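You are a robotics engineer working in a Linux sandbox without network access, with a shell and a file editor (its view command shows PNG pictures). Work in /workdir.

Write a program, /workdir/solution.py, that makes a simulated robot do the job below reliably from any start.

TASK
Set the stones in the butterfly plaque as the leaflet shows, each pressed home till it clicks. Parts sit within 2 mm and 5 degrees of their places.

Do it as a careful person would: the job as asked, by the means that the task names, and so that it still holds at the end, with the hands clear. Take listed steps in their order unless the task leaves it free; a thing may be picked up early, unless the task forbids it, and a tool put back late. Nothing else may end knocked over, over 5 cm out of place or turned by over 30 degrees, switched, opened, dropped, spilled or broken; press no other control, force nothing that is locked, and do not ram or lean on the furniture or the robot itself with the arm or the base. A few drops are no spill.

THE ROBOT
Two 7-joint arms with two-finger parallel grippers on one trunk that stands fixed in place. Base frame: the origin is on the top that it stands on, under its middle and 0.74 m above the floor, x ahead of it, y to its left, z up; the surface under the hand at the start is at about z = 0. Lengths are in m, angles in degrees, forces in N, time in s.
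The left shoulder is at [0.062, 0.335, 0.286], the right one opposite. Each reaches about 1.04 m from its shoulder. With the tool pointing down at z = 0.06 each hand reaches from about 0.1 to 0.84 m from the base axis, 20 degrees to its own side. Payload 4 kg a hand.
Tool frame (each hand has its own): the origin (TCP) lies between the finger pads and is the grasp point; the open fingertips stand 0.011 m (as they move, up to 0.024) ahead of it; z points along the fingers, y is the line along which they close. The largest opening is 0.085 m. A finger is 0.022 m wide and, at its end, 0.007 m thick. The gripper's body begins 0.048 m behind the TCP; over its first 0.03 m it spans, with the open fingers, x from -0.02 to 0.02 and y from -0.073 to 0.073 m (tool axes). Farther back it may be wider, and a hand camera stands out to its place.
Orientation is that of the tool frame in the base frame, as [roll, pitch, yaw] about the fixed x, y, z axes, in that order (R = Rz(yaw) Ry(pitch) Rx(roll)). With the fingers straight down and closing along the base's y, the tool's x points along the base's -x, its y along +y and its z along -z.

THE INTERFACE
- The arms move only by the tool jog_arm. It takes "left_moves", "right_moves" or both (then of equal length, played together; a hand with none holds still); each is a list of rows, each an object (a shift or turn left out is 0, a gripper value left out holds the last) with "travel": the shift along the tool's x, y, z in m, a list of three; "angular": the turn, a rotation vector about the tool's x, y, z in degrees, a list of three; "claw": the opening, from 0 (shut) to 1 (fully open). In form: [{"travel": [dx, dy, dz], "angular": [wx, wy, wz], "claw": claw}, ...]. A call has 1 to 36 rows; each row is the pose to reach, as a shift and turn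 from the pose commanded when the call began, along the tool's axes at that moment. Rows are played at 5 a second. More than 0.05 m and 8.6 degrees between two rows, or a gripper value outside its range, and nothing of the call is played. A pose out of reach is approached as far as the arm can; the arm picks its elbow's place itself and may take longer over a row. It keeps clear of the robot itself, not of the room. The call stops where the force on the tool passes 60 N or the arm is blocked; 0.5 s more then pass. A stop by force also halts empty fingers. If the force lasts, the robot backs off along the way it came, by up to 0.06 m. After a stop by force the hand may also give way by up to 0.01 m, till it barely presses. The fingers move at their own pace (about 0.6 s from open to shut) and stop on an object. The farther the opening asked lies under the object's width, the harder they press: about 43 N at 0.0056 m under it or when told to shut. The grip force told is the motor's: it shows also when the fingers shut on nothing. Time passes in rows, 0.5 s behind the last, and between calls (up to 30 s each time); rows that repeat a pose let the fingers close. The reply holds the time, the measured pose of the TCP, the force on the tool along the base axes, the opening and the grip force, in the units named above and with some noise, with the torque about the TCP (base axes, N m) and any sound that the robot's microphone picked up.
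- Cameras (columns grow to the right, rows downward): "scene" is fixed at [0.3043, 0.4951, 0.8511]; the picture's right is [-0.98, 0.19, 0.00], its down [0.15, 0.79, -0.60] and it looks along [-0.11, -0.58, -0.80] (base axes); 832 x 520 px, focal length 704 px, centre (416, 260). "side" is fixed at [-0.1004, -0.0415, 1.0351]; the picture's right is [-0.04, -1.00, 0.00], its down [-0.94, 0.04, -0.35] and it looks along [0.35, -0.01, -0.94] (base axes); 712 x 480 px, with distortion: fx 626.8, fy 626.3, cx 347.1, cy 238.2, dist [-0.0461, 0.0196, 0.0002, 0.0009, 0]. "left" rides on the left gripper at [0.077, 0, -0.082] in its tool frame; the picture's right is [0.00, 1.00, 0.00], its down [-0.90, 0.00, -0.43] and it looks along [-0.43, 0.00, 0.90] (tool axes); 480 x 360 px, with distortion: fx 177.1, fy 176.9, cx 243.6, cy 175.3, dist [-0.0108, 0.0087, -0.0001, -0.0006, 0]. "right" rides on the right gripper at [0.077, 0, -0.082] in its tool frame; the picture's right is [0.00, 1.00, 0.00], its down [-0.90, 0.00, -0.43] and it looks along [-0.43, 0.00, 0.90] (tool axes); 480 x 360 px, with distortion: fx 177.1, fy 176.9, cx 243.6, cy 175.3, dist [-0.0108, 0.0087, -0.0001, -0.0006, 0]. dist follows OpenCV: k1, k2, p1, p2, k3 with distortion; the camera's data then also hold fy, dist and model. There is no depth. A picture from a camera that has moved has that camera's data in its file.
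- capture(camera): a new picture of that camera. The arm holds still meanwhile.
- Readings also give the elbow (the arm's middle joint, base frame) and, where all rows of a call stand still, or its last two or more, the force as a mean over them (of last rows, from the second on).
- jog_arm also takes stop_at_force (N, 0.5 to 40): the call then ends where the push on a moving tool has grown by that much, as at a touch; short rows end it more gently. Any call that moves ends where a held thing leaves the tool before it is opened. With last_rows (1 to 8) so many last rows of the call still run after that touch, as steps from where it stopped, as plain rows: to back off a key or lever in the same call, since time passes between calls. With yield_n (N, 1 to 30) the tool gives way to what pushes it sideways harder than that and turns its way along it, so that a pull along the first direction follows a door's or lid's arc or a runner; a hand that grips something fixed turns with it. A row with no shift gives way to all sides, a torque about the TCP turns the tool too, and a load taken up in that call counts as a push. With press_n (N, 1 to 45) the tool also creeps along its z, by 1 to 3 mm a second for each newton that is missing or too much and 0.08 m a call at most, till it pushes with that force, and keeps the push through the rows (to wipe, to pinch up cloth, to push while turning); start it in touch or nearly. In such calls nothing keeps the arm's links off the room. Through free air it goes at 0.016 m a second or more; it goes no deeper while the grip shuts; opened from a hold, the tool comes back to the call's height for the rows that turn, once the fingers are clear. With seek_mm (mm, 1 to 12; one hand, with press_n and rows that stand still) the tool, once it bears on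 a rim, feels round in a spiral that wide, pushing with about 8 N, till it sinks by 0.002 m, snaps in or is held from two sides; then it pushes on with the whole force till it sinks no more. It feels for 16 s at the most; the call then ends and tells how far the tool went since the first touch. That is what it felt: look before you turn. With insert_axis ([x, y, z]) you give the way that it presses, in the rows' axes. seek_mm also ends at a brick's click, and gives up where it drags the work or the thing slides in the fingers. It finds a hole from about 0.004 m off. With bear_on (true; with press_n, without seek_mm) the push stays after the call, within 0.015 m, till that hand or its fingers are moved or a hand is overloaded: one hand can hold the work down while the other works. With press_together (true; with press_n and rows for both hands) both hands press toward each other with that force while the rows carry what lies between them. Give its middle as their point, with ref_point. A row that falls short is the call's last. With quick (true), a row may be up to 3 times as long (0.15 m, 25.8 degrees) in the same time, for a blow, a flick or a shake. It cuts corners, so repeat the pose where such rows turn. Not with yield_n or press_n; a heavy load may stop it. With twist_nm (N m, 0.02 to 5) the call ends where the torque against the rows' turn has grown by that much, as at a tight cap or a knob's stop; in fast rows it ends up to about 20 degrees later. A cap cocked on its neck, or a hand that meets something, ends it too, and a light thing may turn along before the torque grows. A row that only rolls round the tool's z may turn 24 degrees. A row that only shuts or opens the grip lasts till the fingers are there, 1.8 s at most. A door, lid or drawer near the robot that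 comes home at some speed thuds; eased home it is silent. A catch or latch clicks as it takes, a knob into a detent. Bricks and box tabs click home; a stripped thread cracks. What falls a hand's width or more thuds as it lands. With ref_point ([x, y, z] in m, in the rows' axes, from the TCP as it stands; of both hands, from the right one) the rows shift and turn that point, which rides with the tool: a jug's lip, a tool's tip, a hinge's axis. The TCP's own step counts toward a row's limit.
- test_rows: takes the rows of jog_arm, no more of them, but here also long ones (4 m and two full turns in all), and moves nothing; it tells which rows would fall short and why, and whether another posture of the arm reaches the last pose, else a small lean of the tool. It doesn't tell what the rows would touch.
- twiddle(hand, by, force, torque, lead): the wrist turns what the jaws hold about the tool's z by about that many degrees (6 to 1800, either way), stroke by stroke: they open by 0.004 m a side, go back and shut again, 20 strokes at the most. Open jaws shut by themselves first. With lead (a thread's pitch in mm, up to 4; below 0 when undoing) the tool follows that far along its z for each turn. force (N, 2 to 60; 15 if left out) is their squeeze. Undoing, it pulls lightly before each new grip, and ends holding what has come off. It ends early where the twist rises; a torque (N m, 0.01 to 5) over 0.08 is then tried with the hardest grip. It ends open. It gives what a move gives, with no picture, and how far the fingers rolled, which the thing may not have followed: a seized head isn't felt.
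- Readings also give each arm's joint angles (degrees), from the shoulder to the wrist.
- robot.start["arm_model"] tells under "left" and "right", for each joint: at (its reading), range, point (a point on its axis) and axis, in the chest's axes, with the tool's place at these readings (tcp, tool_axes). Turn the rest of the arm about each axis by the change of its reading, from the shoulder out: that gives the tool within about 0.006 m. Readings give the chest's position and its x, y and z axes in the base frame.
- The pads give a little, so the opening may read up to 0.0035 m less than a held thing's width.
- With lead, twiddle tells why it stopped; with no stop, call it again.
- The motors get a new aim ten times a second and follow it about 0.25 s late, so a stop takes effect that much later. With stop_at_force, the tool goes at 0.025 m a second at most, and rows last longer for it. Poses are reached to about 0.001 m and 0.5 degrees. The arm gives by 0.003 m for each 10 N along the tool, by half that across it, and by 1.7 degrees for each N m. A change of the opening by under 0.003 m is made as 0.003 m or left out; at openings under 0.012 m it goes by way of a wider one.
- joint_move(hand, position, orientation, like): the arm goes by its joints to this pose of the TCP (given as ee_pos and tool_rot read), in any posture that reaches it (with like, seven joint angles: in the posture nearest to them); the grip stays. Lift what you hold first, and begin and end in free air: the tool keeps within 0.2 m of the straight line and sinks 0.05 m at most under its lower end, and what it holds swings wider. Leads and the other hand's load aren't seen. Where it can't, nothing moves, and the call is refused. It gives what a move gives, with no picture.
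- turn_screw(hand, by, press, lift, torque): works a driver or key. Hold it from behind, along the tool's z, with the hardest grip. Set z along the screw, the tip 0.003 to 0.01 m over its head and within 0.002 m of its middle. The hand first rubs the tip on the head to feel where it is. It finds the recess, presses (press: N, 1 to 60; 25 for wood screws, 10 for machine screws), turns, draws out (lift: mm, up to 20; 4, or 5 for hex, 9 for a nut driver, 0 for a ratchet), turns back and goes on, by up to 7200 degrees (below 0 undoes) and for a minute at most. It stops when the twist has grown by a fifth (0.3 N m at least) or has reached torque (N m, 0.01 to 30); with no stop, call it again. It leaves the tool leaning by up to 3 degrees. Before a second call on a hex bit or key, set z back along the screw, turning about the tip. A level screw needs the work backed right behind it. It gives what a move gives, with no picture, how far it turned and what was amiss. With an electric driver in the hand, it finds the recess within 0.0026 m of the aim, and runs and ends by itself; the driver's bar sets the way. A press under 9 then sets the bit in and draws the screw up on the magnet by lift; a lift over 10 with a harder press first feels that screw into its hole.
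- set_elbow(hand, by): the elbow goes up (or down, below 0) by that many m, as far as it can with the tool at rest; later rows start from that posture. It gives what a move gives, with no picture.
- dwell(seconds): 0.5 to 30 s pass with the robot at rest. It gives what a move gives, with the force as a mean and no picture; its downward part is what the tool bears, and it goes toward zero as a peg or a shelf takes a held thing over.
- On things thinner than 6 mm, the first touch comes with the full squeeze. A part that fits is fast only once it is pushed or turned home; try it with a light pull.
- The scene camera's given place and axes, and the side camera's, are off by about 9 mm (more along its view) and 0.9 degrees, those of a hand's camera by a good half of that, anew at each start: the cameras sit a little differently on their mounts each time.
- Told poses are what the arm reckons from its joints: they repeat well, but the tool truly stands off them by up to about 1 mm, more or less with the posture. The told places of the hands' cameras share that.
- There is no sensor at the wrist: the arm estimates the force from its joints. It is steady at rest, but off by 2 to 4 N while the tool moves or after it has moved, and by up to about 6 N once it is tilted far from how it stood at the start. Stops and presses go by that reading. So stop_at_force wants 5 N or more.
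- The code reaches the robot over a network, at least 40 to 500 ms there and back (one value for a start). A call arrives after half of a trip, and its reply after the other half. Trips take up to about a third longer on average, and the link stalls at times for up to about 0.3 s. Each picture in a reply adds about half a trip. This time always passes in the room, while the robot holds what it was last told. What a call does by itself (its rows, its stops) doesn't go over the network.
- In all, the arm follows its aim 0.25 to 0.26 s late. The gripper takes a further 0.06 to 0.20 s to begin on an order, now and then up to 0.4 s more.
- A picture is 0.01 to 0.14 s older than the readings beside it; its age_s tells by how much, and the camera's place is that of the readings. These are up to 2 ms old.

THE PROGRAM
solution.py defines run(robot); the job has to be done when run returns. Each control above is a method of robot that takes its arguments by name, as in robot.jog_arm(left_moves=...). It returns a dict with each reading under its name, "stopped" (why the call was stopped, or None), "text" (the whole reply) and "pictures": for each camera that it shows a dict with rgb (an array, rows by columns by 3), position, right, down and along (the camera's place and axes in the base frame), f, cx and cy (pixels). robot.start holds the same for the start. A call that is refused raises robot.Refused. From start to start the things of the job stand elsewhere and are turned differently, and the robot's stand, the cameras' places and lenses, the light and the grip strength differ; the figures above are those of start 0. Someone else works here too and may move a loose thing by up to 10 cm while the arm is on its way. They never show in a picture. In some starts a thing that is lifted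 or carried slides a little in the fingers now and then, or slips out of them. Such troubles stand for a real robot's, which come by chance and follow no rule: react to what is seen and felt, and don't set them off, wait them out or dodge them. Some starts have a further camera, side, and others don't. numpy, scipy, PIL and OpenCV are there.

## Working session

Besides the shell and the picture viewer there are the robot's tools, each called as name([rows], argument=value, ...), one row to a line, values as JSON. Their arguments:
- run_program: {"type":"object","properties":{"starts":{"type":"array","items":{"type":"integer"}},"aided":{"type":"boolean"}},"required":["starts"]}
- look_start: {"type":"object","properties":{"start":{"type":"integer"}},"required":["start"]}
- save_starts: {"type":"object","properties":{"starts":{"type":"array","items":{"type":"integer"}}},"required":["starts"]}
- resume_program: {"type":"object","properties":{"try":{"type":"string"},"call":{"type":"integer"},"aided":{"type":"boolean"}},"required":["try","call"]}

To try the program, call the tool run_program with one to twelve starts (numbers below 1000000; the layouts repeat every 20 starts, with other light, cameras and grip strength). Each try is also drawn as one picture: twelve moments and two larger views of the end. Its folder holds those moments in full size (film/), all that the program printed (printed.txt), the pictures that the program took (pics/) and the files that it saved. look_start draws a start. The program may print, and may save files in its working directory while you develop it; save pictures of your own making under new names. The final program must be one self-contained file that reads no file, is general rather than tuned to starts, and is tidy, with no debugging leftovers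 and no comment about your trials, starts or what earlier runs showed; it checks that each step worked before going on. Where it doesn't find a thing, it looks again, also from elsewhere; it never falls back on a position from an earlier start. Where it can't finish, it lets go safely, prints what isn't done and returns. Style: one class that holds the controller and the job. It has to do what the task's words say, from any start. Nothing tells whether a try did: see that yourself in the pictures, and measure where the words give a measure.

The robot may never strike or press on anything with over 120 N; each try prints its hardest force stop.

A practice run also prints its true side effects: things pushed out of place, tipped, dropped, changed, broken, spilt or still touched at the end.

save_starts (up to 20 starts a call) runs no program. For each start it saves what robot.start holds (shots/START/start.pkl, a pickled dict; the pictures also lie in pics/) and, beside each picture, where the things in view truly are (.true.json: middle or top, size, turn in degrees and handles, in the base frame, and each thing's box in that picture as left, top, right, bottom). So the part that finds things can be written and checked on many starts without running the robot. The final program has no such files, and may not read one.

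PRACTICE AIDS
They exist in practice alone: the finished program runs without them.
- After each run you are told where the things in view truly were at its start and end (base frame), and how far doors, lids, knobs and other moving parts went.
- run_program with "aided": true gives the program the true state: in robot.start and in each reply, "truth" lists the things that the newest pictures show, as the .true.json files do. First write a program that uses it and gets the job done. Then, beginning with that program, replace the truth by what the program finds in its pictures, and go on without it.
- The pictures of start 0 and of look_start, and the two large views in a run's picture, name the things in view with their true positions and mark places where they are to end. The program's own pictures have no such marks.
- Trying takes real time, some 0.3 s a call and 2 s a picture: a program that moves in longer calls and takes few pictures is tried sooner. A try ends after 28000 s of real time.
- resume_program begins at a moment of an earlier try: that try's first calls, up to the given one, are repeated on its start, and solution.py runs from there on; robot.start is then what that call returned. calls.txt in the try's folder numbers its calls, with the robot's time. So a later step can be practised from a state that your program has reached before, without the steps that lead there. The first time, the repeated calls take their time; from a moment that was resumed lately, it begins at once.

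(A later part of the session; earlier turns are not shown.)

```bash
cd /workdir && cat src/c_see.py
```

```text
# ---------------------------------------------------------------- pictures

def mounted(told, mount):
    """A camera's pose, corrected by the shift and the turn of its mount."""
    return told @ pose(mount[:3], turn(mount[3:]))


def project(view, points, camera=None):
    camera = view.camera if camera is None else camera
    local = (points - camera[:3, 3]) @ camera[:3, :3]
    x, y = np.moveaxis(local[..., :2] / local[..., 2:].clip(0.005), -1, 0).clip(-2.5, 2.5)
    k1, k2, p1, p2, k3 = view.dist
    r = x * x + y * y
    bulge = 1 + r * (k1 + r * (k2 + r * k3))
    return view.centre + view.focal * np.stack([x * bulge + 2 * p1 * x * y + p2 * (r + 2 * x * x),
                                                y * bulge + 2 * p2 * x * y + p1 * (r + 2 * y * y)], -1)


def rays(view, pixels):
    flat = (np.asarray(pixels, float) - view.centre) / view.focal
    flat = cv2.undistortPoints(flat.reshape(-1, 1, 2), np.eye(3), view.dist).reshape(flat.shape)
    return unit(np.concatenate([flat, np.ones_like(flat[..., :1])], -1)) @ view.camera[:3, :3].T


def on_level(view, pixels, height):
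    """Where the rays through the pixels meet a level plane."""
    ways, eye = rays(view, pixels), view.camera[:3, 3]
    return eye + ways * ((height - eye[2]) / ways[..., 2:].clip(None, -0.05))


def sample(image, pixels):
    """The image's values at the pixels, which may lie between its own; zero outside."""
    where = np.moveaxis(pixels, -1, 0)[::-1]
    if image.ndim == 2:
        return ndimage.map_coordinates(image, where, order=1)
    return np.stack([ndimage.map_coordinates(layer, where, order=1) for layer in np.moveaxis(image, -1, 0)], -1)


def free_pixels(view, tool, opening, margin):
    """1 where the picture isn't covered by the camera's own hand."""
    free = np.ones(view.rgb.shape[:2], np.uint8)
    balls = hand_balls(opening)[:-len(HAND_BALLS)]
    centres = placed(tool, balls[:, :3])
    pixels = project(view, centres)
    radii = view.focal[0] * balls[:, 3] / ((centres - view.camera[:3, 3]) @ view.camera[:3, 2])
    ring = about(Z, np.arange(0, 360, 30))[:, :2, 0]
    for finger in np.split(pixels[:, None] + (radii[:, None, None] + margin) * ring, 2):
        for part in (finger[:32], finger[30:]):
            cv2.fillConvexPoly(free, cv2.convexHull(part.reshape(-1, 2).astype(np.int32)), 0)
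    free[305:] = 0
    return free.astype(np.float32)


def in_sight(eyes, points, bodies, skip=0.002):
    """Whether nothing stands between each point and the eye that looks at it."""
    way = points[..., None, :] + (skip + np.arange(0, 0.12, 0.003))[:, None] * unit(eyes - points)[..., None, :]
    clear = np.ones(way.shape[:-2], bool)
    for body in bodies:
        if distance_to(body, points).min() < 0.12:
            clear &= distance_to(body, way).min(axis=-1) > 0
    return clear


def brightness(view):
    return view.rgb[..., 1].astype(np.float32)


def redness(view):
    """Red against green, up to the shade of wood: 0 on the mat, in light and in shade."""
    return 100 * view.tint[..., 0].clip(-0.05, 0.3)


def tints(rgb):
    red, green, blue = np.moveaxis(np.log(rgb.astype(np.float32) + 10), -1, 0)
    return np.stack([red - green, blue - green, (red + green + blue) / 3], -1)


def mat_tint(view, block):
    """The tint of the mat, which covers most of the table before and behind the block."""
    grid = level_grid((0.14, 0.145), 0.005).reshape(-1, 3)
    points = placed(block, grid[np.abs(grid[:, 0]) > BLOCK_HALF[0] + 0.012])
    pixels = project(view, points)
    seen = (sample(view.free, pixels) > 0.9) & in_sight(view.camera[:3, 3], points, [slab(block, BLOCK_HALF, RIM_TOP)])
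    return np.median(sample(tints(view.rgb), pixels[seen]), axis=0)


def level_grid(half, step):
    """Points of a level grid round the origin, rows along x and columns along y."""
    x, y = (step * np.arange(-count, count + 1) for count in np.round(np.divide(half, step)))
    return np.stack(np.broadcast_arrays(x[:, None], y, 0), -1)


def best_fit(residuals, guess, prior, rounds=3):
    """Robust Gauss-Newton: the values that make the residuals, given in their own spread, least."""
    values = np.array(guess, float)
    for _ in range(rounds):
        error = residuals(values)
        slopes = np.stack([(residuals(values + step) - error) * 1e3 for step in np.diag(prior) / 1e3], 1)
        weighted = slopes.T / (1 + error ** 2)
        values -= prior * np.linalg.solve(weighted @ slopes + np.eye(len(values)), weighted @ error + values / prior)
    return values


# ---------------------------------------------------------------- plaque, boards and leaflet

def oval_frames():
    return [(pose([x * MM, y * MM, 0], about(Z, angle)), np.array([a, b, 1]) * MM)
            for x, y, a, b, angle in PLAQUE_OVALS]


def on_plaque(points, margin=0.0):
    """For each of the plaque's ovals, which of the points, given in its frame, lie on it."""
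    return np.array([length((placed(np.linalg.inv(frame), points) / (half + margin))[..., :2]) < 1
                     for frame, half in oval_frames()])


def plaque_outline(eye):
    """Points on the plaque's upper edge, the same for every eye, with the way off the plaque at each."""
    circle = about(Z, np.arange(0, 360, 4))[..., 0]
    points = np.concatenate([placed(frame, circle * half) for frame, half in oval_frames()])
    normals = np.concatenate([unit(circle / half) @ frame[:3, :3].T for frame, half in oval_frames()])
    on_body = np.arange(len(points)) >= 4 * len(circle)
    keep = (on_plaque(points, 0.005).sum(axis=0) == 1) & (~on_body | (points[:, 0] < -0.054))
    return points[keep] + PLAQUE_TOP * Z, normals[keep]


def board_outline(eye):
    """Points where the eye sees a board end against the mat, with the way off the board at each."""
    normals = np.repeat([X, Y, -X, -Y], 25, axis=0)
    points = (normals + np.tile(np.linspace(-0.92, 0.92, 25), 4)[:, None] * np.cross(Z, normals)) * [*BOARD_HALF, 0]
    points[((eye - points) * normals).sum(axis=1) < 0, 2] = BOARD_TOP
    return points, normals


def plaque_pattern(points):
    """How brightness and redness run over the block and round it."""
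    gold, wood = on_plaque(points).any(axis=0), np.all(np.abs(points[..., :2]) < BLOCK_HALF, axis=-1)
    return np.stack([100.0 * gold, np.select([gold, wood], [18, 30], 0)], -1)


def board_pattern(points):
    beyond = (np.abs(points[..., :2]) - BOARD_HALF).max(axis=-1)
    return np.select([beyond < -0.005, beyond < 0], [20, 28], 0)[..., None]


def match_pattern(view, layers, pattern, half, height, angles, blank=None):
    """How well a flat pattern, at its best angle, fits each place of the table; with the frames."""
    grid = level_grid((0.36, 0.66), 0.003) + [0.32, 0, height]
    pixels = project(view, grid)
    level = np.stack([sample(layer(view), pixels) for layer in layers], -1).astype(np.float32)
    seen = (sample(view.free, pixels) > 0.9) & (blank is None or distance_to(blank, grid) > 0.008)
    level[~seen] = np.median(level[seen], axis=0)
    patch = level_grid([length(half)] * 2, 0.003)
    scores = np.array([cv2.matchTemplate(level, pattern(patch @ about(Z, angle)).astype(np.float32),
                                         cv2.TM_CCOEFF_NORMED) for angle in angles])
    edge = len(patch) // 2
    return scores.max(axis=0), pose(grid[edge:-edge, edge:-edge] * [1, 1, 0], about(Z, angles[scores.argmax(axis=0)]))


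def find_edges(view, image, pixels, across, radius):
    """Where the image falls most steeply on lines across the pixels, and how steeply: 0 where it shows no edge."""
    steps = np.arange(-radius - 2, radius + 2.1, 0.25)
    lines = pixels[:, None] + steps[:, None] * across[:, None]
    fall = -4 * ndimage.gaussian_filter1d(sample(image, lines), 3, order=1)[:, 7:-7]
    peak = 1 + fall[:, 1:-1].argmax(axis=1)
    before, top, after = np.take_along_axis(fall, peak[:, None] + [-1, 0, 1], axis=1).T
    offset = steps[peak + 7] + 0.125 * (before - after) / np.minimum(before - 2 * top + after, -1e-6)
    seen = sample(view.free, lines).min(axis=1) > 0.99
    return pixels + offset[:, None] * across, top * (top >= np.maximum(before, after)), seen


def square_to(runs, outward):
    """Unit vectors in the picture that stand square to the runs, on their outward sides."""
    across = unit(runs) @ [[0, 1], [-1, 0]]
    return across * np.sign((outward * across).sum(axis=1))[:, None]


def level_edges(view, image, points, normals, radius, bodies):
    """For the points of a level outline: which show an edge, its pixels and way, and how many are in sight."""
    pixels, along, outward = project(view, points + MM * np.array([0 * normals, np.cross(normals, Z), normals]))
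    across = square_to(along - pixels, outward - pixels)
    pixels, steepness, seen = find_edges(view, image, pixels, across, radius)
    seen &= in_sight(view.camera[:3, 3], points, bodies)
    found = seen & (steepness > 2)
    return found, pixels[found], across[found], seen.sum()


def fit_outline(views, layer, outline, frame, radii, bodies=(), mount=None, heave=1e-6):
    """Lays a flat outline onto its edges in the views; given a mount, that is corrected too.

    The outline may seem higher or lower by about the heave.  Returns the frame,
    the mount, and how many of the points in sight then lie on an edge.
    """
    values = np.r_[0, 0, 0, 0, 0, [] if mount is None else mount]
    prior = np.array([0.01, 0.01, heave, 0.05, 0.3] + [0.004] * 3 + [0.006] * 3)[:len(values)]

    def moved(values):
        return shifted(frame, -frame[2, 3] * Z) @ pose(values[:3], turn(values[3] * Z))

    def residuals(values):
        errors = []
        for view, (points, _), (found, pixels, across, _) in zip(views, outlines, edges):
            camera = None if mount is None else mounted(view.told, values[5:])
            errors.append(((project(view, placed(moved(values), points[found]), camera) - pixels) * across).sum(axis=1))
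        return (np.concatenate(errors) + values[4]) / (0.2 * radius)

    outlines = [outline((np.linalg.inv(frame) @ view.camera)[:3, 3]) for view in views]
    for radius in radii:
        here = moved(values)
        edges = [level_edges(view, layer(view), placed(here, points), normals @ here[:3, :3].T, radius, bodies)
                 for view, (points, normals) in zip(views, outlines)]
        values = best_fit(residuals, values, prior)
        for view in views if mount is not None else ():
            view.camera = mounted(view.told, values[5:])
    agreeing = np.sum(np.abs(residuals(values)) < 2)
    return Record(frame=moved(values), mount=values[5:], count=agreeing,
                  share=agreeing / max(1, sum(edge[3] for edge in edges)))


def find_plaque(view):
    scores, frames = match_pattern(view, (brightness, redness), plaque_pattern, BLOCK_HALF * 0.9,
                                   PLAQUE_TOP, np.arange(0, 360, 5))
    fit = fit_outline([view], brightness, plaque_outline, frames.reshape(-1, 4, 4)[scores.argmax()], (4, 3, 2))
    return fit.frame if scores.max() > 0.6 and fit.share > 0.5 else None


def find_boards(views, block):
    """The boards that the first view shows, measured in all the views."""
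    body = slab(block, BLOCK_HALF, BLOCK_TOP)
    scores, frames = match_pattern(views[0], (redness,), board_pattern, BOARD_HALF, BOARD_TOP,
                                   np.arange(0, 180, 5), body)
    boards = []
    while scores.max() > 0.6:
        frame = frames.reshape(-1, 4, 4)[scores.argmax()]
        fit = fit_outline(views, redness, board_outline, frame, (5, 3, 2), [body])
        boards += [fit.frame] * int(fit.share > 0.5 and fit.count > 30)
        scores[length(frames[..., :3, 3] - frame[:3, 3]) < 0.1] = 0
    return boards


def find_leaflet(view, block):
    """The middle of the leaflet's foot, its x axis pointing away from the robot; None if not in sight."""
    grid = level_grid((0.07, 0.45), 0.002) + block[:3, 3] + 0.17 * X
    pixels = project(view, grid)
    tint = sample(view.tint, pixels)
    paper = (length(tint[..., :2] - GREY) < 0.14) & (tint[..., 2] > -0.5) & (sample(view.free, pixels) > 0.9)
    labels, count = ndimage.label(ndimage.binary_opening(ndimage.binary_fill_holes(paper), iterations=2))
    if not count:
        return None
    sheet = labels == 1 + np.bincount(labels.ravel())[1:].argmax()
    front = grid[sheet.argmax(axis=0), np.arange(sheet.shape[1])][sheet.any(axis=0)]
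    angles = np.arange(-35, 35.1, 0.5)
    depths = about(Z, angles)[..., 0] @ front.T
    on_foot = np.abs(depths - np.percentile(depths, 25, axis=1, keepdims=True)) < 0.003
    best = on_foot.sum(axis=1).argmax()
    foot = front[on_foot[best]]
    if len(foot) < 80 or abs(length(foot[-1] - foot[0]) / 2 - LEAFLET_HALF) > 0.03:
        return None
    return pose((foot[0] + foot[-1]) / 2, about(Z, angles[best]))
```

```bash
cd /workdir && ls runs | tail -15; grep -h "press" runs/012_start4[0-3]/log.txt | cut -c1-150 | head -30; echo; grep -n -B3 -A3 "press False" runs/012_start47/log.txt | cut -c1-170 | head -50
```

```text
010_start25
010_start31
011_start3
012_start40
012_start41
012_start42
012_start43
012_start44
012_start45
012_start46
012_start47
012_start48
012_start49
013_start43
013_start49
 142  295.9   press True 6/-0.1 13/-0.2 19/-0.2 26/-0.3 32/-0.3 38/-1.5 3/-1.5 [ 1.2 -0.4  3.4]
 275  525.8   press True 7/-0.1 15/-0.5 20/-0.5 28/-0.6 30/-1.5 6/-1.5 [ 0.6 -2.3  5.8]
 381  746.2   press True 7/-0.1 13/-0.2 17/-0.3 23/-0.4 28/-0.5 29/-1.3 4/-1.2 [3.9 2.4 4.1]
 412  791.8   press True 6/-0.1 13/-0.1 18/-0.2 25/-0.3 29/-0.3 34/-1.3 5/-1.3 [0.6 0.3 4.6]
 467  882.2   press True 6/0.0 12/-0.1 16/-0.1 22/-0.2 26/-0.2 32/-0.3 36/-0.4 36/-2.4 4/-2.4 [1.4 0.8 4.4]
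 496  926.4   press True 6/0.0 13/-0.2 18/-0.4 23/-1.3 4/-1.3 [0.9 1.1 4.4]
 700 1307.4   press True 5/0.0 11/-0.1 15/-0.2 22/-0.3 25/-1.1 3/-1.1 [-0.9 -0.7  3. ]
 775 1448.6   press True 10/-0.1 14/-0.2 18/-0.3 23/-1.2 5/-1.2 [0.4 1.  4.9]
 809 1511.0   press True 6/-0.1 11/-0.2 14/-0.3 19/-1.3 4/-1.3 [ 3.1 -2.3  3.7]
 888 1653.9   press True 6/0.0 14/-0.1 18/-0.2 26/-0.3 30/-1.6 6/-1.6 [ 1.1 -0.1  6.3]
 960 1799.9   press True 8/-0.1 14/-0.1 18/-0.2 24/-0.3 28/-0.3 33/-1.2 7/-1.2 [ 0.9 -0.3  6.7]
 145  366.0   press True 7/-0.1 14/-0.2 19/-0.3 23/-1.0 4/-1.0 [-0.8 -2.3  3.5]
 184  447.7   press True 5/-0.1 13/-0.2 18/-0.3 23/-1.4 5/-1.3 [ 0.9 -3.9  4.7]
 327  780.0   press True 10/-0.1 14/-0.2 18/-0.3 23/-1.2 5/-1.2 [ 0.8 -2.4  4.7]
 359  845.3   press True 5/-0.1 12/-0.2 17/-0.3 23/-1.4 7/-1.4 [-1.7 -2.8  7.4]
 422  977.7   press True 6/-0.1 14/-0.2 19/-0.2 26/-0.3 30/-1.3 5/-1.2 [-0.6 -2.7  4.8]
 457 1048.0   press True 6/0.0 11/-0.2 15/-0.2 20/-1.2 4/-1.2 [ 2.5 -2.   4.1]
 552 1239.9   press True 4/-0.1 9/-0.2 13/-0.2 18/-0.3 22/-0.3 28/-0.3 31/-0.4 32/-1.2 2/-1.2 [0.5 2.6 2.4]
 582 1298.4   press True 4/-0.1 10/-0.2 13/-0.2 19/-0.4 21/-1.4 2/-1.4 [-0.4  0.3  1.9]
 612 1357.5   press True 5/-0.1 10/-0.2 13/-0.2 17/-0.3 20/-0.4 23/-1.2 2/-1.2 [ 0.2 -0.2  2.2]
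 645 1420.3   press True 4/0.0 10/-0.1 14/-0.2 20/-0.2 24/-0.3 28/-1.9 3/-1.9 [ 0.2 -3.7  3.3]
 701 1536.5   press True 4/0.0 10/-0.1 13/-0.1 18/-0.2 22/-0.3 27/-0.3 30/-0.8 31/-2.5 3/-2.8 [-1.5  1.9  2.9]
 153  301.1   press True 6/-0.1 13/-0.2 18/-0.3 23/-1.4 6/-1.4 [-1.8 -0.1  6.1]
 193  359.8   press True 5/-0.1 13/-0.2 17/-0.2 25/-0.1 30/-0.1 35/-1.2 3/-1.1 [-1.4  0.1  3.3]
 238  432.7   press False 6/0.0 12/0.0 17/0.0 23/0.0 28/0.0 32/-0.9 34/-2.0 40/-2.0 44/-2.0 3/-1.9 [-2.1 -1.2  3.4]
 251  446.1   press False 5/0.0 9/-0.8 14/-0.8 20/-0.8 25/-0.8 32/-0.8 36/-0.8 43/-0.8 47/-0.8 3/-0.8 [ 1.5 -1.8  3. ]
 264  459.3   press False 9/0.0 16/0.0 21/0.0 27/0.0 31/0.0 38/0.0 42/0.0 49/0.0 53/-0.1 2/0.0 [-0.5 -1.1  2.4]
 277  472.3   press False 5/-0.8 11/-0.8 16/-0.8 22/-0.8 27/-0.8 33/-0.8 38/-0.9 45/-0.9 49/-0.9 5/-0.8 [-1.2 -1.2  4.9]
 290  485.9   press False 5/-0.3 10/-0.5 16/-0.5 20/-0.5 27/-0.5 32/-0.6 38/-0.6 43/-0.6 49/-0.6 6/-0.5 [-1.1  0.9  5.8]
 303  499.2   press False 7/0.0 14/0.0 18/0.0 25/0.0 29/0.0 36/-0.1 40/-0.1 46/-0.1 51/-0.1 5/0.0 [-1.6 -0.4  4.8]

23- 158  309.7   located [0.  0.7 0. ] score 0.51 TRUE ora err [ 0.4  1.4 -0.1] tilt 0 dyaw 0.3 opening 17.8
24- 161  314.3   aim pic 46 head 0 seat moved [ 0.2 -0.4 -0.2] share 1.00 n 178 in hand [0. 0. 0.] score 0.12 TRUE ora err [-0.4  1.7  0.1] tilt 0 dyaw 1.0
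25- 163  318.5   touch 0.7 [-0.1  0.2] [0.  0.5 1. ]
26: 173  327.6   press False 5/-0.1 11/-0.1 15/-0.2 22/-0.2 26/-0.3 32/-0.3 36/-0.3 39/-1.6 44/-2.1 6/-2.0 [-0.9  1.7  5.7]
27- 176  333.2   touch -1.0 [-1.1  0.2] [-1.7  3.6  4.7]
28: 186  342.3   press False 9/0.0 15/0.0 19/0.0 26/0.0 30/0.0 36/-0.1 40/-0.1 46/-0.1 50/-0.1 3/0.0 [-0.3  3.1  2.6]
29- 189  347.9   touch -0.8 [ 0.2 -0.3] [-0.6  2.   1.2]
30: 199  357.0   press False 5/-0.1 11/-0.1 16/-0.1 21/-0.1 26/-0.1 32/-0.2 36/-0.2 42/-0.2 46/-0.2 4/-0.1 [-1.1  3.5  3.9]
31- 202  362.1   touch 1.8 [0.  0.6] [0.1 0.5 1.8]
32: 212  371.1   press False 6/0.0 12/0.0 16/0.0 22/0.0 26/0.0 32/-0.2 35/-0.4 36/-2.9 41/-2.9 5/-2.9 [-0.6  0.6  4.8]
33- 215  376.5   touch -1.1 [-0.3 -0. ] [-1.   1.1  3.3]
34: 225  385.5   press False 9/-0.1 13/-0.1 20/-0.1 24/-0.1 30/-0.2 34/-0.2 40/-0.2 44/-0.2 50/-0.2 3/-0.1 [-1.3  0.9  3.4]
35- 228  390.9   touch -1.0 [ 0.4 -0.1] [-0.2  1.7  5.1]
36: 238  399.9   press False 9/0.0 13/0.0 19/-0.1 23/-0.1 29/-0.1 33/-0.1 39/-0.1 44/-0.1 49/-0.1 3/0.0 [0.2 1.  3. ]
37- 241  405.3   touch -1.0 [ 0.2 -0.7] [-1.   0.3  4.9]
38: 251  414.3   press False 11/0.0 15/0.0 22/0.0 26/0.0 32/-0.1 36/-0.1 42/-0.1 46/-0.1 52/-0.1 5/0.0 [-0.9  0.4  5.4]
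39- 254  419.7   touch -1.3 [0.1 0.1] [2.  1.2 4.1]
40: 264  428.8   press False 10/0.0 14/0.0 20/0.0 24/0.0 31/-0.1 35/-0.1 41/-0.1 44/-0.1 51/-0.1 5/0.0 [1.3 1.4 4.6]
41- 267  434.1   touch -1.1 [0.1 0.1] [0.2 0.9 3.2]
42: 277  443.1   press False 10/-0.1 14/-0.1 20/-0.1 24/-0.1 30/-0.1 34/-0.1 40/-0.1 44/-0.2 50/-0.2 3/-0.1 [0.3 0.9 3.4]
43- 280  448.5   touch -1.1 [ 0.2 -0. ] [-0.3  0.5  5. ]
44: 290  457.6   press False 11/-0.1 15/-0.1 22/-0.1 26/-0.1 32/-0.1 36/-0.2 42/-0.2 46/-0.2 52/-0.2 5/0.0 [-0.4  0.3  5.3]
45- 293  463.0   touch -1.1 [ 0.5 -0.1] [1.4 0.3 3.9]
46: 303  472.0   press False 10/-0.1 14/-0.1 21/-0.1 25/-0.1 31/-0.1 35/-0.1 41/-0.2 45/-0.2 51/-0.2 5/0.0 [1.5 0.3 4.8]
47- 306  477.4   touch -1.1 [-0.4 -0. ] [-0.3  0.   4.3]
48: 316  486.4   press False 10/-0.1 14/-0.1 21/-0.2 25/-0.2 31/-0.2 35/-0.2 41/-0.2 45/-0.2 51/-0.2 5/-0.1 [-0.4  0.4  4.6]
49- 320  494.1   descend [ 0.6 -0.1  0.1] [1.4 1.7 1.1] None
50- 320  494.1   let go at [ 270.6 -249.6   40.4] lean -0 tilt 0 opening 17.8
51- 339  526.9 measure orange pics 47-53 left [ 270.2 -249.1   18.6] tilt 0 score 0.69 lead 0.16 tw -1.1 TRUE ora err [0.2 1.9 0.6] tilt 0 dyaw 0.5
```

```bash
cd /workdir && cat dev/e7.py | head -70; cat runs/013*/printed.txt | head -60 | cut -c1-200
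```

```text
np.set_printoptions(suppress=True,linewidth=200,precision=0)
class Stop(Exception): pass
class D(Jeweller):
    n=0
    def go(s,j):
        g=forward(s.arms[s.hand],j[None])[0][0]; a=Rotation.from_matrix(g[:3,:3]).as_euler('xyz',degrees=True)
        s.reply=s.robot.joint_move(hand=s.hand,position=g[:3,3].tolist(),orientation=a.tolist(),like=np.degrees(j).tolist()); s.ordered[s.hand]=s.told(s.hand)
    def swing(s,posture):
        pieces = 1 + int(np.abs(posture - s.joints())[:6].max() / np.radians(70))
        for j in np.linspace(s.joints(), posture, pieces + 1)[1:]:
            try: s.go(j)
            except s.robot.Refused as e:
                q=s.joints(); P=forward(s.arms[s.hand],np.linspace(q,j,9))[0]
                print(s.hand,e,'\n',np.degrees(q),np.degrees(j),'z',P[:,2,3]*1e3,'room',s.room_at(np.linspace(q,j,9))*1e3,'dev',length(P[:,:3,3]-np.linspace(P[0,:3,3],P[-1,:3,3],9)).max()*1e3,file=s.f,flush=True)
                for k in np.linspace(q,j,5)[1:]:
                    try: s.go(k); print('  ok',np.degrees(s.joints()-k),file=s.f,flush=True)
                    except s.robot.Refused as e: print('  refused',str(e)[:200],file=s.f,flush=True)
                raise Stop
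def run(robot):
    d=D(robot); d.f=open('log.txt','w')
    try: d.work()
    except Stop: pass
Step 1: the orange stone has slid in the fingers
Step 6: the purple stone has slid in the fingers
Step 7: the purple stone has slid in the fingers
All the stones are set.
```

```bash
cd /workdir && grep -h -A2 "SHORT\|STOP" runs/012_*/log.txt | cut -c1-220 | head -40; echo; grep -h "measure.*tilt 0 score" runs/012_*/log.txt | awk '{for(i=1;i<=NF;i++){if($i=="score")s=$(i+1); if($i=="lead")l=$(i+1)}; print $4,s,l}' | sort -k3 -n | head -12; grep -h "measure" runs/012_*/log.txt | awk '{s="";for(i=1;i<=NF;i++){if($i=="score")s=$(i+1); if($i=="lead")l=$(i+1)}; if(s!="")print $4,s,l}' | sort -k2 -n | head -16 | tr '\n' ';'
```

```text
 517  965.0 SHORT arm can: row 1 (row 1: the arm would meet the robot's body; short by 0.005 m and 0.0 degrees) right_ee_pos: [0.3927, -0.4374, 0.537] right_tool_rot: [-179.9, -4
 517  966.7   located [-0.3 -0.7  0. ] score 0.62 TRUE pur err [-0.1 -1.3  0.2] tilt 90 opening 26.4
 517  966.7 !! Step 7: the left hand did not arrive
--
 936 1746.0 SHORT m can: row 11 (row 11: the arm would meet the robot's body; short by 0.005 m and 9.0 degrees) right_ee_pos: [0.3944, -0.4378, 0.5377] right_tool_rot: [179.7, -4
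 936 1749.2 !! Trying another way: the left hand did not arrive
 940 1766.2 measure white pics 227-229 left [ 330.5 -289.9    8.7] tilt 0 score 0.76 lead 0.16 TRUE whi err [ 0.5 -0.9  0.7] tilt 0
--
 856 1361.2 STOP joint_move stopped (left hand): the held thing left the tool; the commanded pose is now the measured one
 856 1367.8 !! Step 10: the left arm was stopped on its way
 856 1367.8   let go at [263.7 130.9  67.2] lean -21 tilt 107 opening 0.0
--
 137  291.8 STOP jog_arm stopped in row 3 (left hand): the held thing left the tool; the commanded pose is now the measured one
 137  292.9   located [0.3 0.  0. ] score 0.40 TRUE ora err [ 1.9 -0.8  0.4] tilt 0 dyaw -0.1 opening 0.0
 137  292.9 !! Step 1: the left hand did not arrive
--
 243  494.5 STOP jog_arm stopped in row 8 (left hand): the held thing left the tool; the commanded pose is now the measured one
 243  496.6 !! Step 2: the left hand did not arrive
 243  496.6   let go at [295.4  30.3  92.3] lean 0 tilt 0 opening 0.0
--
 555  913.5 STOP joint_move stopped (left hand): the held thing left the tool; the commanded pose is now the measured one
 555  925.0 !! Step 6: the left arm was stopped on its way
 555  925.0   let go at [ 278.8 -235.3   70.5] lean 52 tilt 15 opening 0.0
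--
 648 1093.4 STOP joint_move stopped (left hand): the held thing left the tool; the commanded pose is now the measured one
 648 1097.7 !! Step 7: the left arm was stopped on its way
 648 1097.7   let go at [ 376.7 -241.    85.6] lean 56 tilt 12 opening 0.0
--
 255  520.0 STOP jog_arm stopped in row 4 (left hand): the held thing left the tool; the commanded pose is now the measured one
 255  522.2 !! Step 2: the left hand did not arrive
 255  522.2   let go at [ 236.9 -109.7  110.1] lean -15 tilt 90 opening 0.0
--
 385  789.8 STOP joint_move stopped (right hand): the held thing left the tool; the commanded pose is now the measured one
 385  794.3 !! Step 3: the right arm was stopped on its way
 385  794.3   let go at [355.7 147.1  71.3] lean 57 tilt 100 opening 0.0
--
 653 1283.9 STOP jog_arm stopped in row 3 (right hand): the held thing left the tool; the commanded pose is now the measured one
 653 1284.9 !! Step 6: the right hand did not arrive
 653 1284.9   let go at [211.  159.7  65.1] lean -0 tilt 0 opening 0.0

orange 0.13 0.00
black 0.21 0.02
orange 0.14 0.06
black 0.17 0.07
white 0.49 0.08
white 0.20 0.09
white 0.42 0.09
pink 0.46 0.10
white 0.49 0.11
white 0.60 0.11
black 0.30 0.12
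orange 0.18 0.12
orange 0.13 0.00;orange 0.14 0.06;black 0.17 0.07;orange 0.18 0.12;white 0.20 0.09;black 0.21 0.02;black 0.23 0.06;black 0.24 0.13;purple 0.25 0.19;black 0.27 0.05;black 0.27 0.13;teal 0.28 0.17;black 0.30 0.12;black 0.30 0.14;black 0.31 0.05;black 0.32 0.18;
```

```bash
cd /workdir && sed -n '/left the tool/,$p' runs/012_start44/log.txt | grep -v survey | cut -c1-170 | head -30; grep -c pop runs/012_*/log.txt | tr '\n' ' '; cat dev/t_block.py | head -40
```

```text
 137  291.8 STOP jog_arm stopped in row 3 (left hand): the held thing left the tool; the commanded pose is now the measured one
 137  292.9   located [0.3 0.  0. ] score 0.40 TRUE ora err [ 1.9 -0.8  0.4] tilt 0 dyaw -0.1 opening 0.0
 137  292.9 !! Step 1: the left hand did not arrive
 137  292.9   let go at [ 349.9 -150.6   76.4] lean 0 tilt 0 opening 0.0
 196  414.7 measure orange pics 56-62 left [ 350.7 -150.9   18.4] tilt 0 score 0.47 lead 0.25 tw 8.8 TRUE ora err [1.7 0.1 0.4] tilt 0 dyaw -0.9
 196  414.7 pick left head -99 lean 0 slope 0 alpha 0 w 18.0 gap 8 u 0.0 v 2.5 cost 0.23
 201  424.0   descend [ 0.  -0.5 -0.2] [-0.3  1.4  0.4] None
 203  426.7   located [ 0.  -1.3  0. ] score 0.40 TRUE ora err [ 1.7 -1.3  0.4] tilt 0 dyaw -0.9 opening 18.1
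 207  435.6   aim pic 64 head -180 seat moved [ 0.  -0.7  0. ] share 0.99 n 183 in hand [0. 0. 0.] score 0.06 TRUE ora err [ 0.7 -0.6 -0.1] tilt 0 dyaw -0.9
 209  440.2   touch 1.0 [0. 0.] [0.3 0.4 1.5]
 215  444.9    heard: snap
 216  447.2   press True 6/0.0 12/-0.1 17/-0.1 24/-0.2 28/-0.3 33/-1.3 4/-1.3 [-0.2  1.1  3.7]
 216  447.2   let go at [341.   30.1  55.6] lean -0 tilt 0 opening 18.1
 220  451.4   SET pic 65 score 0.27 [ 0.1  1.9 -0.3] TRUE ora err [ 0.8 -0.1  0. ] tilt 0 dyaw -1.1
 235  482.4 measure orange pics 66-72 left [370.5 271.2  17.7] tilt 0 score 0.50 lead 0.24 tw -7.0 TRUE ora err [ 1.5  0.2 -0.3] tilt 0 dyaw 1.3
 235  482.4 pick left head -19 lean 0 slope 0 alpha 0 w 18.0 gap 8 u 0.0 v 2.5 cost 0.10
 240  492.0   descend [-0.1  0.1  0.3] [0.4 0.5 1.2] None
 242  494.5   located [0.7 0.  0. ] score 0.38 TRUE ora err [ 2.2  0.2 -0.3] tilt 0 dyaw 1.3 opening 18.1
 243  494.5 STOP jog_arm stopped in row 8 (left hand): the held thing left the tool; the commanded pose is now the measured one
 243  496.6 !! Step 2: the left hand did not arrive
 243  496.6   let go at [295.4  30.3  92.3] lean 0 tilt 0 opening 0.0
 290  593.5 measure orange pics 91-92 left [308.9  -8.7  34. ] tilt 90 None TRUE ora err [ 0.9  0.3 -2. ] tilt 90
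 290  593.5 !! Step 2: the orange stone is not where it was seen
 334  684.6 measure orange pics 110-111 left [384.7 -42.8  32.8] tilt 0 None TRUE ora err [ 76.7 -33.8  -3.1] tilt 90
 334  684.6 !! Step 2: the orange stone is not where it was seen
 377  778.4 measure orange pics 129-130 left [279.4 -22.7  33. ] tilt 0 None TRUE ora err [-28.6 -13.7  -3. ] tilt 90
 377  778.4 !! Step 2: the orange stone is not where it was seen
 422  878.0 measure orange pics 148-149 left [309.8  -9.3  33.6] tilt 90 None TRUE ora err [ 1.8 -0.3 -2.3] tilt 90
 422  878.0 !! Step 2: the orange stone is not where it was seen
 467  977.4 measure orange pics 167-168 left [386.9 104.5  32.6] tilt 0 None TRUE bla err [ 37.9 -53.5  24.6] tilt 180
runs/012_start40/log.txt:0 runs/012_start41/log.txt:0 runs/012_start42/log.txt:0 runs/012_start43/log.txt:0 runs/012_start44/log.txt:0 runs/012_start45/log.txt:0 runs/012_start46/log.txt:0 runs/012_start47/log.txt:0 runs/012_start48/log.txt:0 runs/012_start49/log.txt:0 exec(open('/workdir/dev/t_survey.py').read().split("if __name__")[0])
import sys
def run(name,k):
    S=[s for s in surveys(name) if len(s[1])>12 and s[0]>0]
    if not S: return
    done,g=S[k]; T=[t for t in truth(g) if t['centre'][2]>.028]; d=jew(name,g,0); views=[full(v) for v in g]; d.boards=g[-1].boards
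    points=level_grid((0.26,0.45),0.003).reshape(-1,3)+d.block[:3,3]; points[:,2]=level_under(points,d.floors()[:-1])+0.009
    free=np.min([distance_to(b,points) for b in d.furniture()],axis=0)>0.005
    sp=spot_stones(views,points[free]); out=[]; A=truth(g)
    for kind in ('orange','white'):
        o=[]
        for s in [s for s in sp if s.kind==kind][:(6 if kind=='orange' else 8)]:
            c0=s.credit; d.confirm(s,views); t=min(A,key=lambda t:length(s.pose[:3,3]-t['centre'])); e=length(s.pose[:3,3]-t['centre'])*1e3
            ok=e<6 and t['name'][:3].replace('bla','whi')==kind[:3]
            o.append(('%s%s'%(t['name'][:2].upper(),'*' if t['centre'][2]>.028 else '') if ok else ('p' if s.pose[2,3]>.028 else '-'))+' %.1f/%.1f'%(c0,s.credit))
        out.append(' '.join(o))
    print(name[-2:],'on plaque:',''.join(sorted(t['name'][0] for t in T if t['name'][0] in 'obw')),'|',' || '.join(out),flush=True)
for r in sys.argv[1:]: run('012_start'+r,0 if r=='44x' else -1)
```

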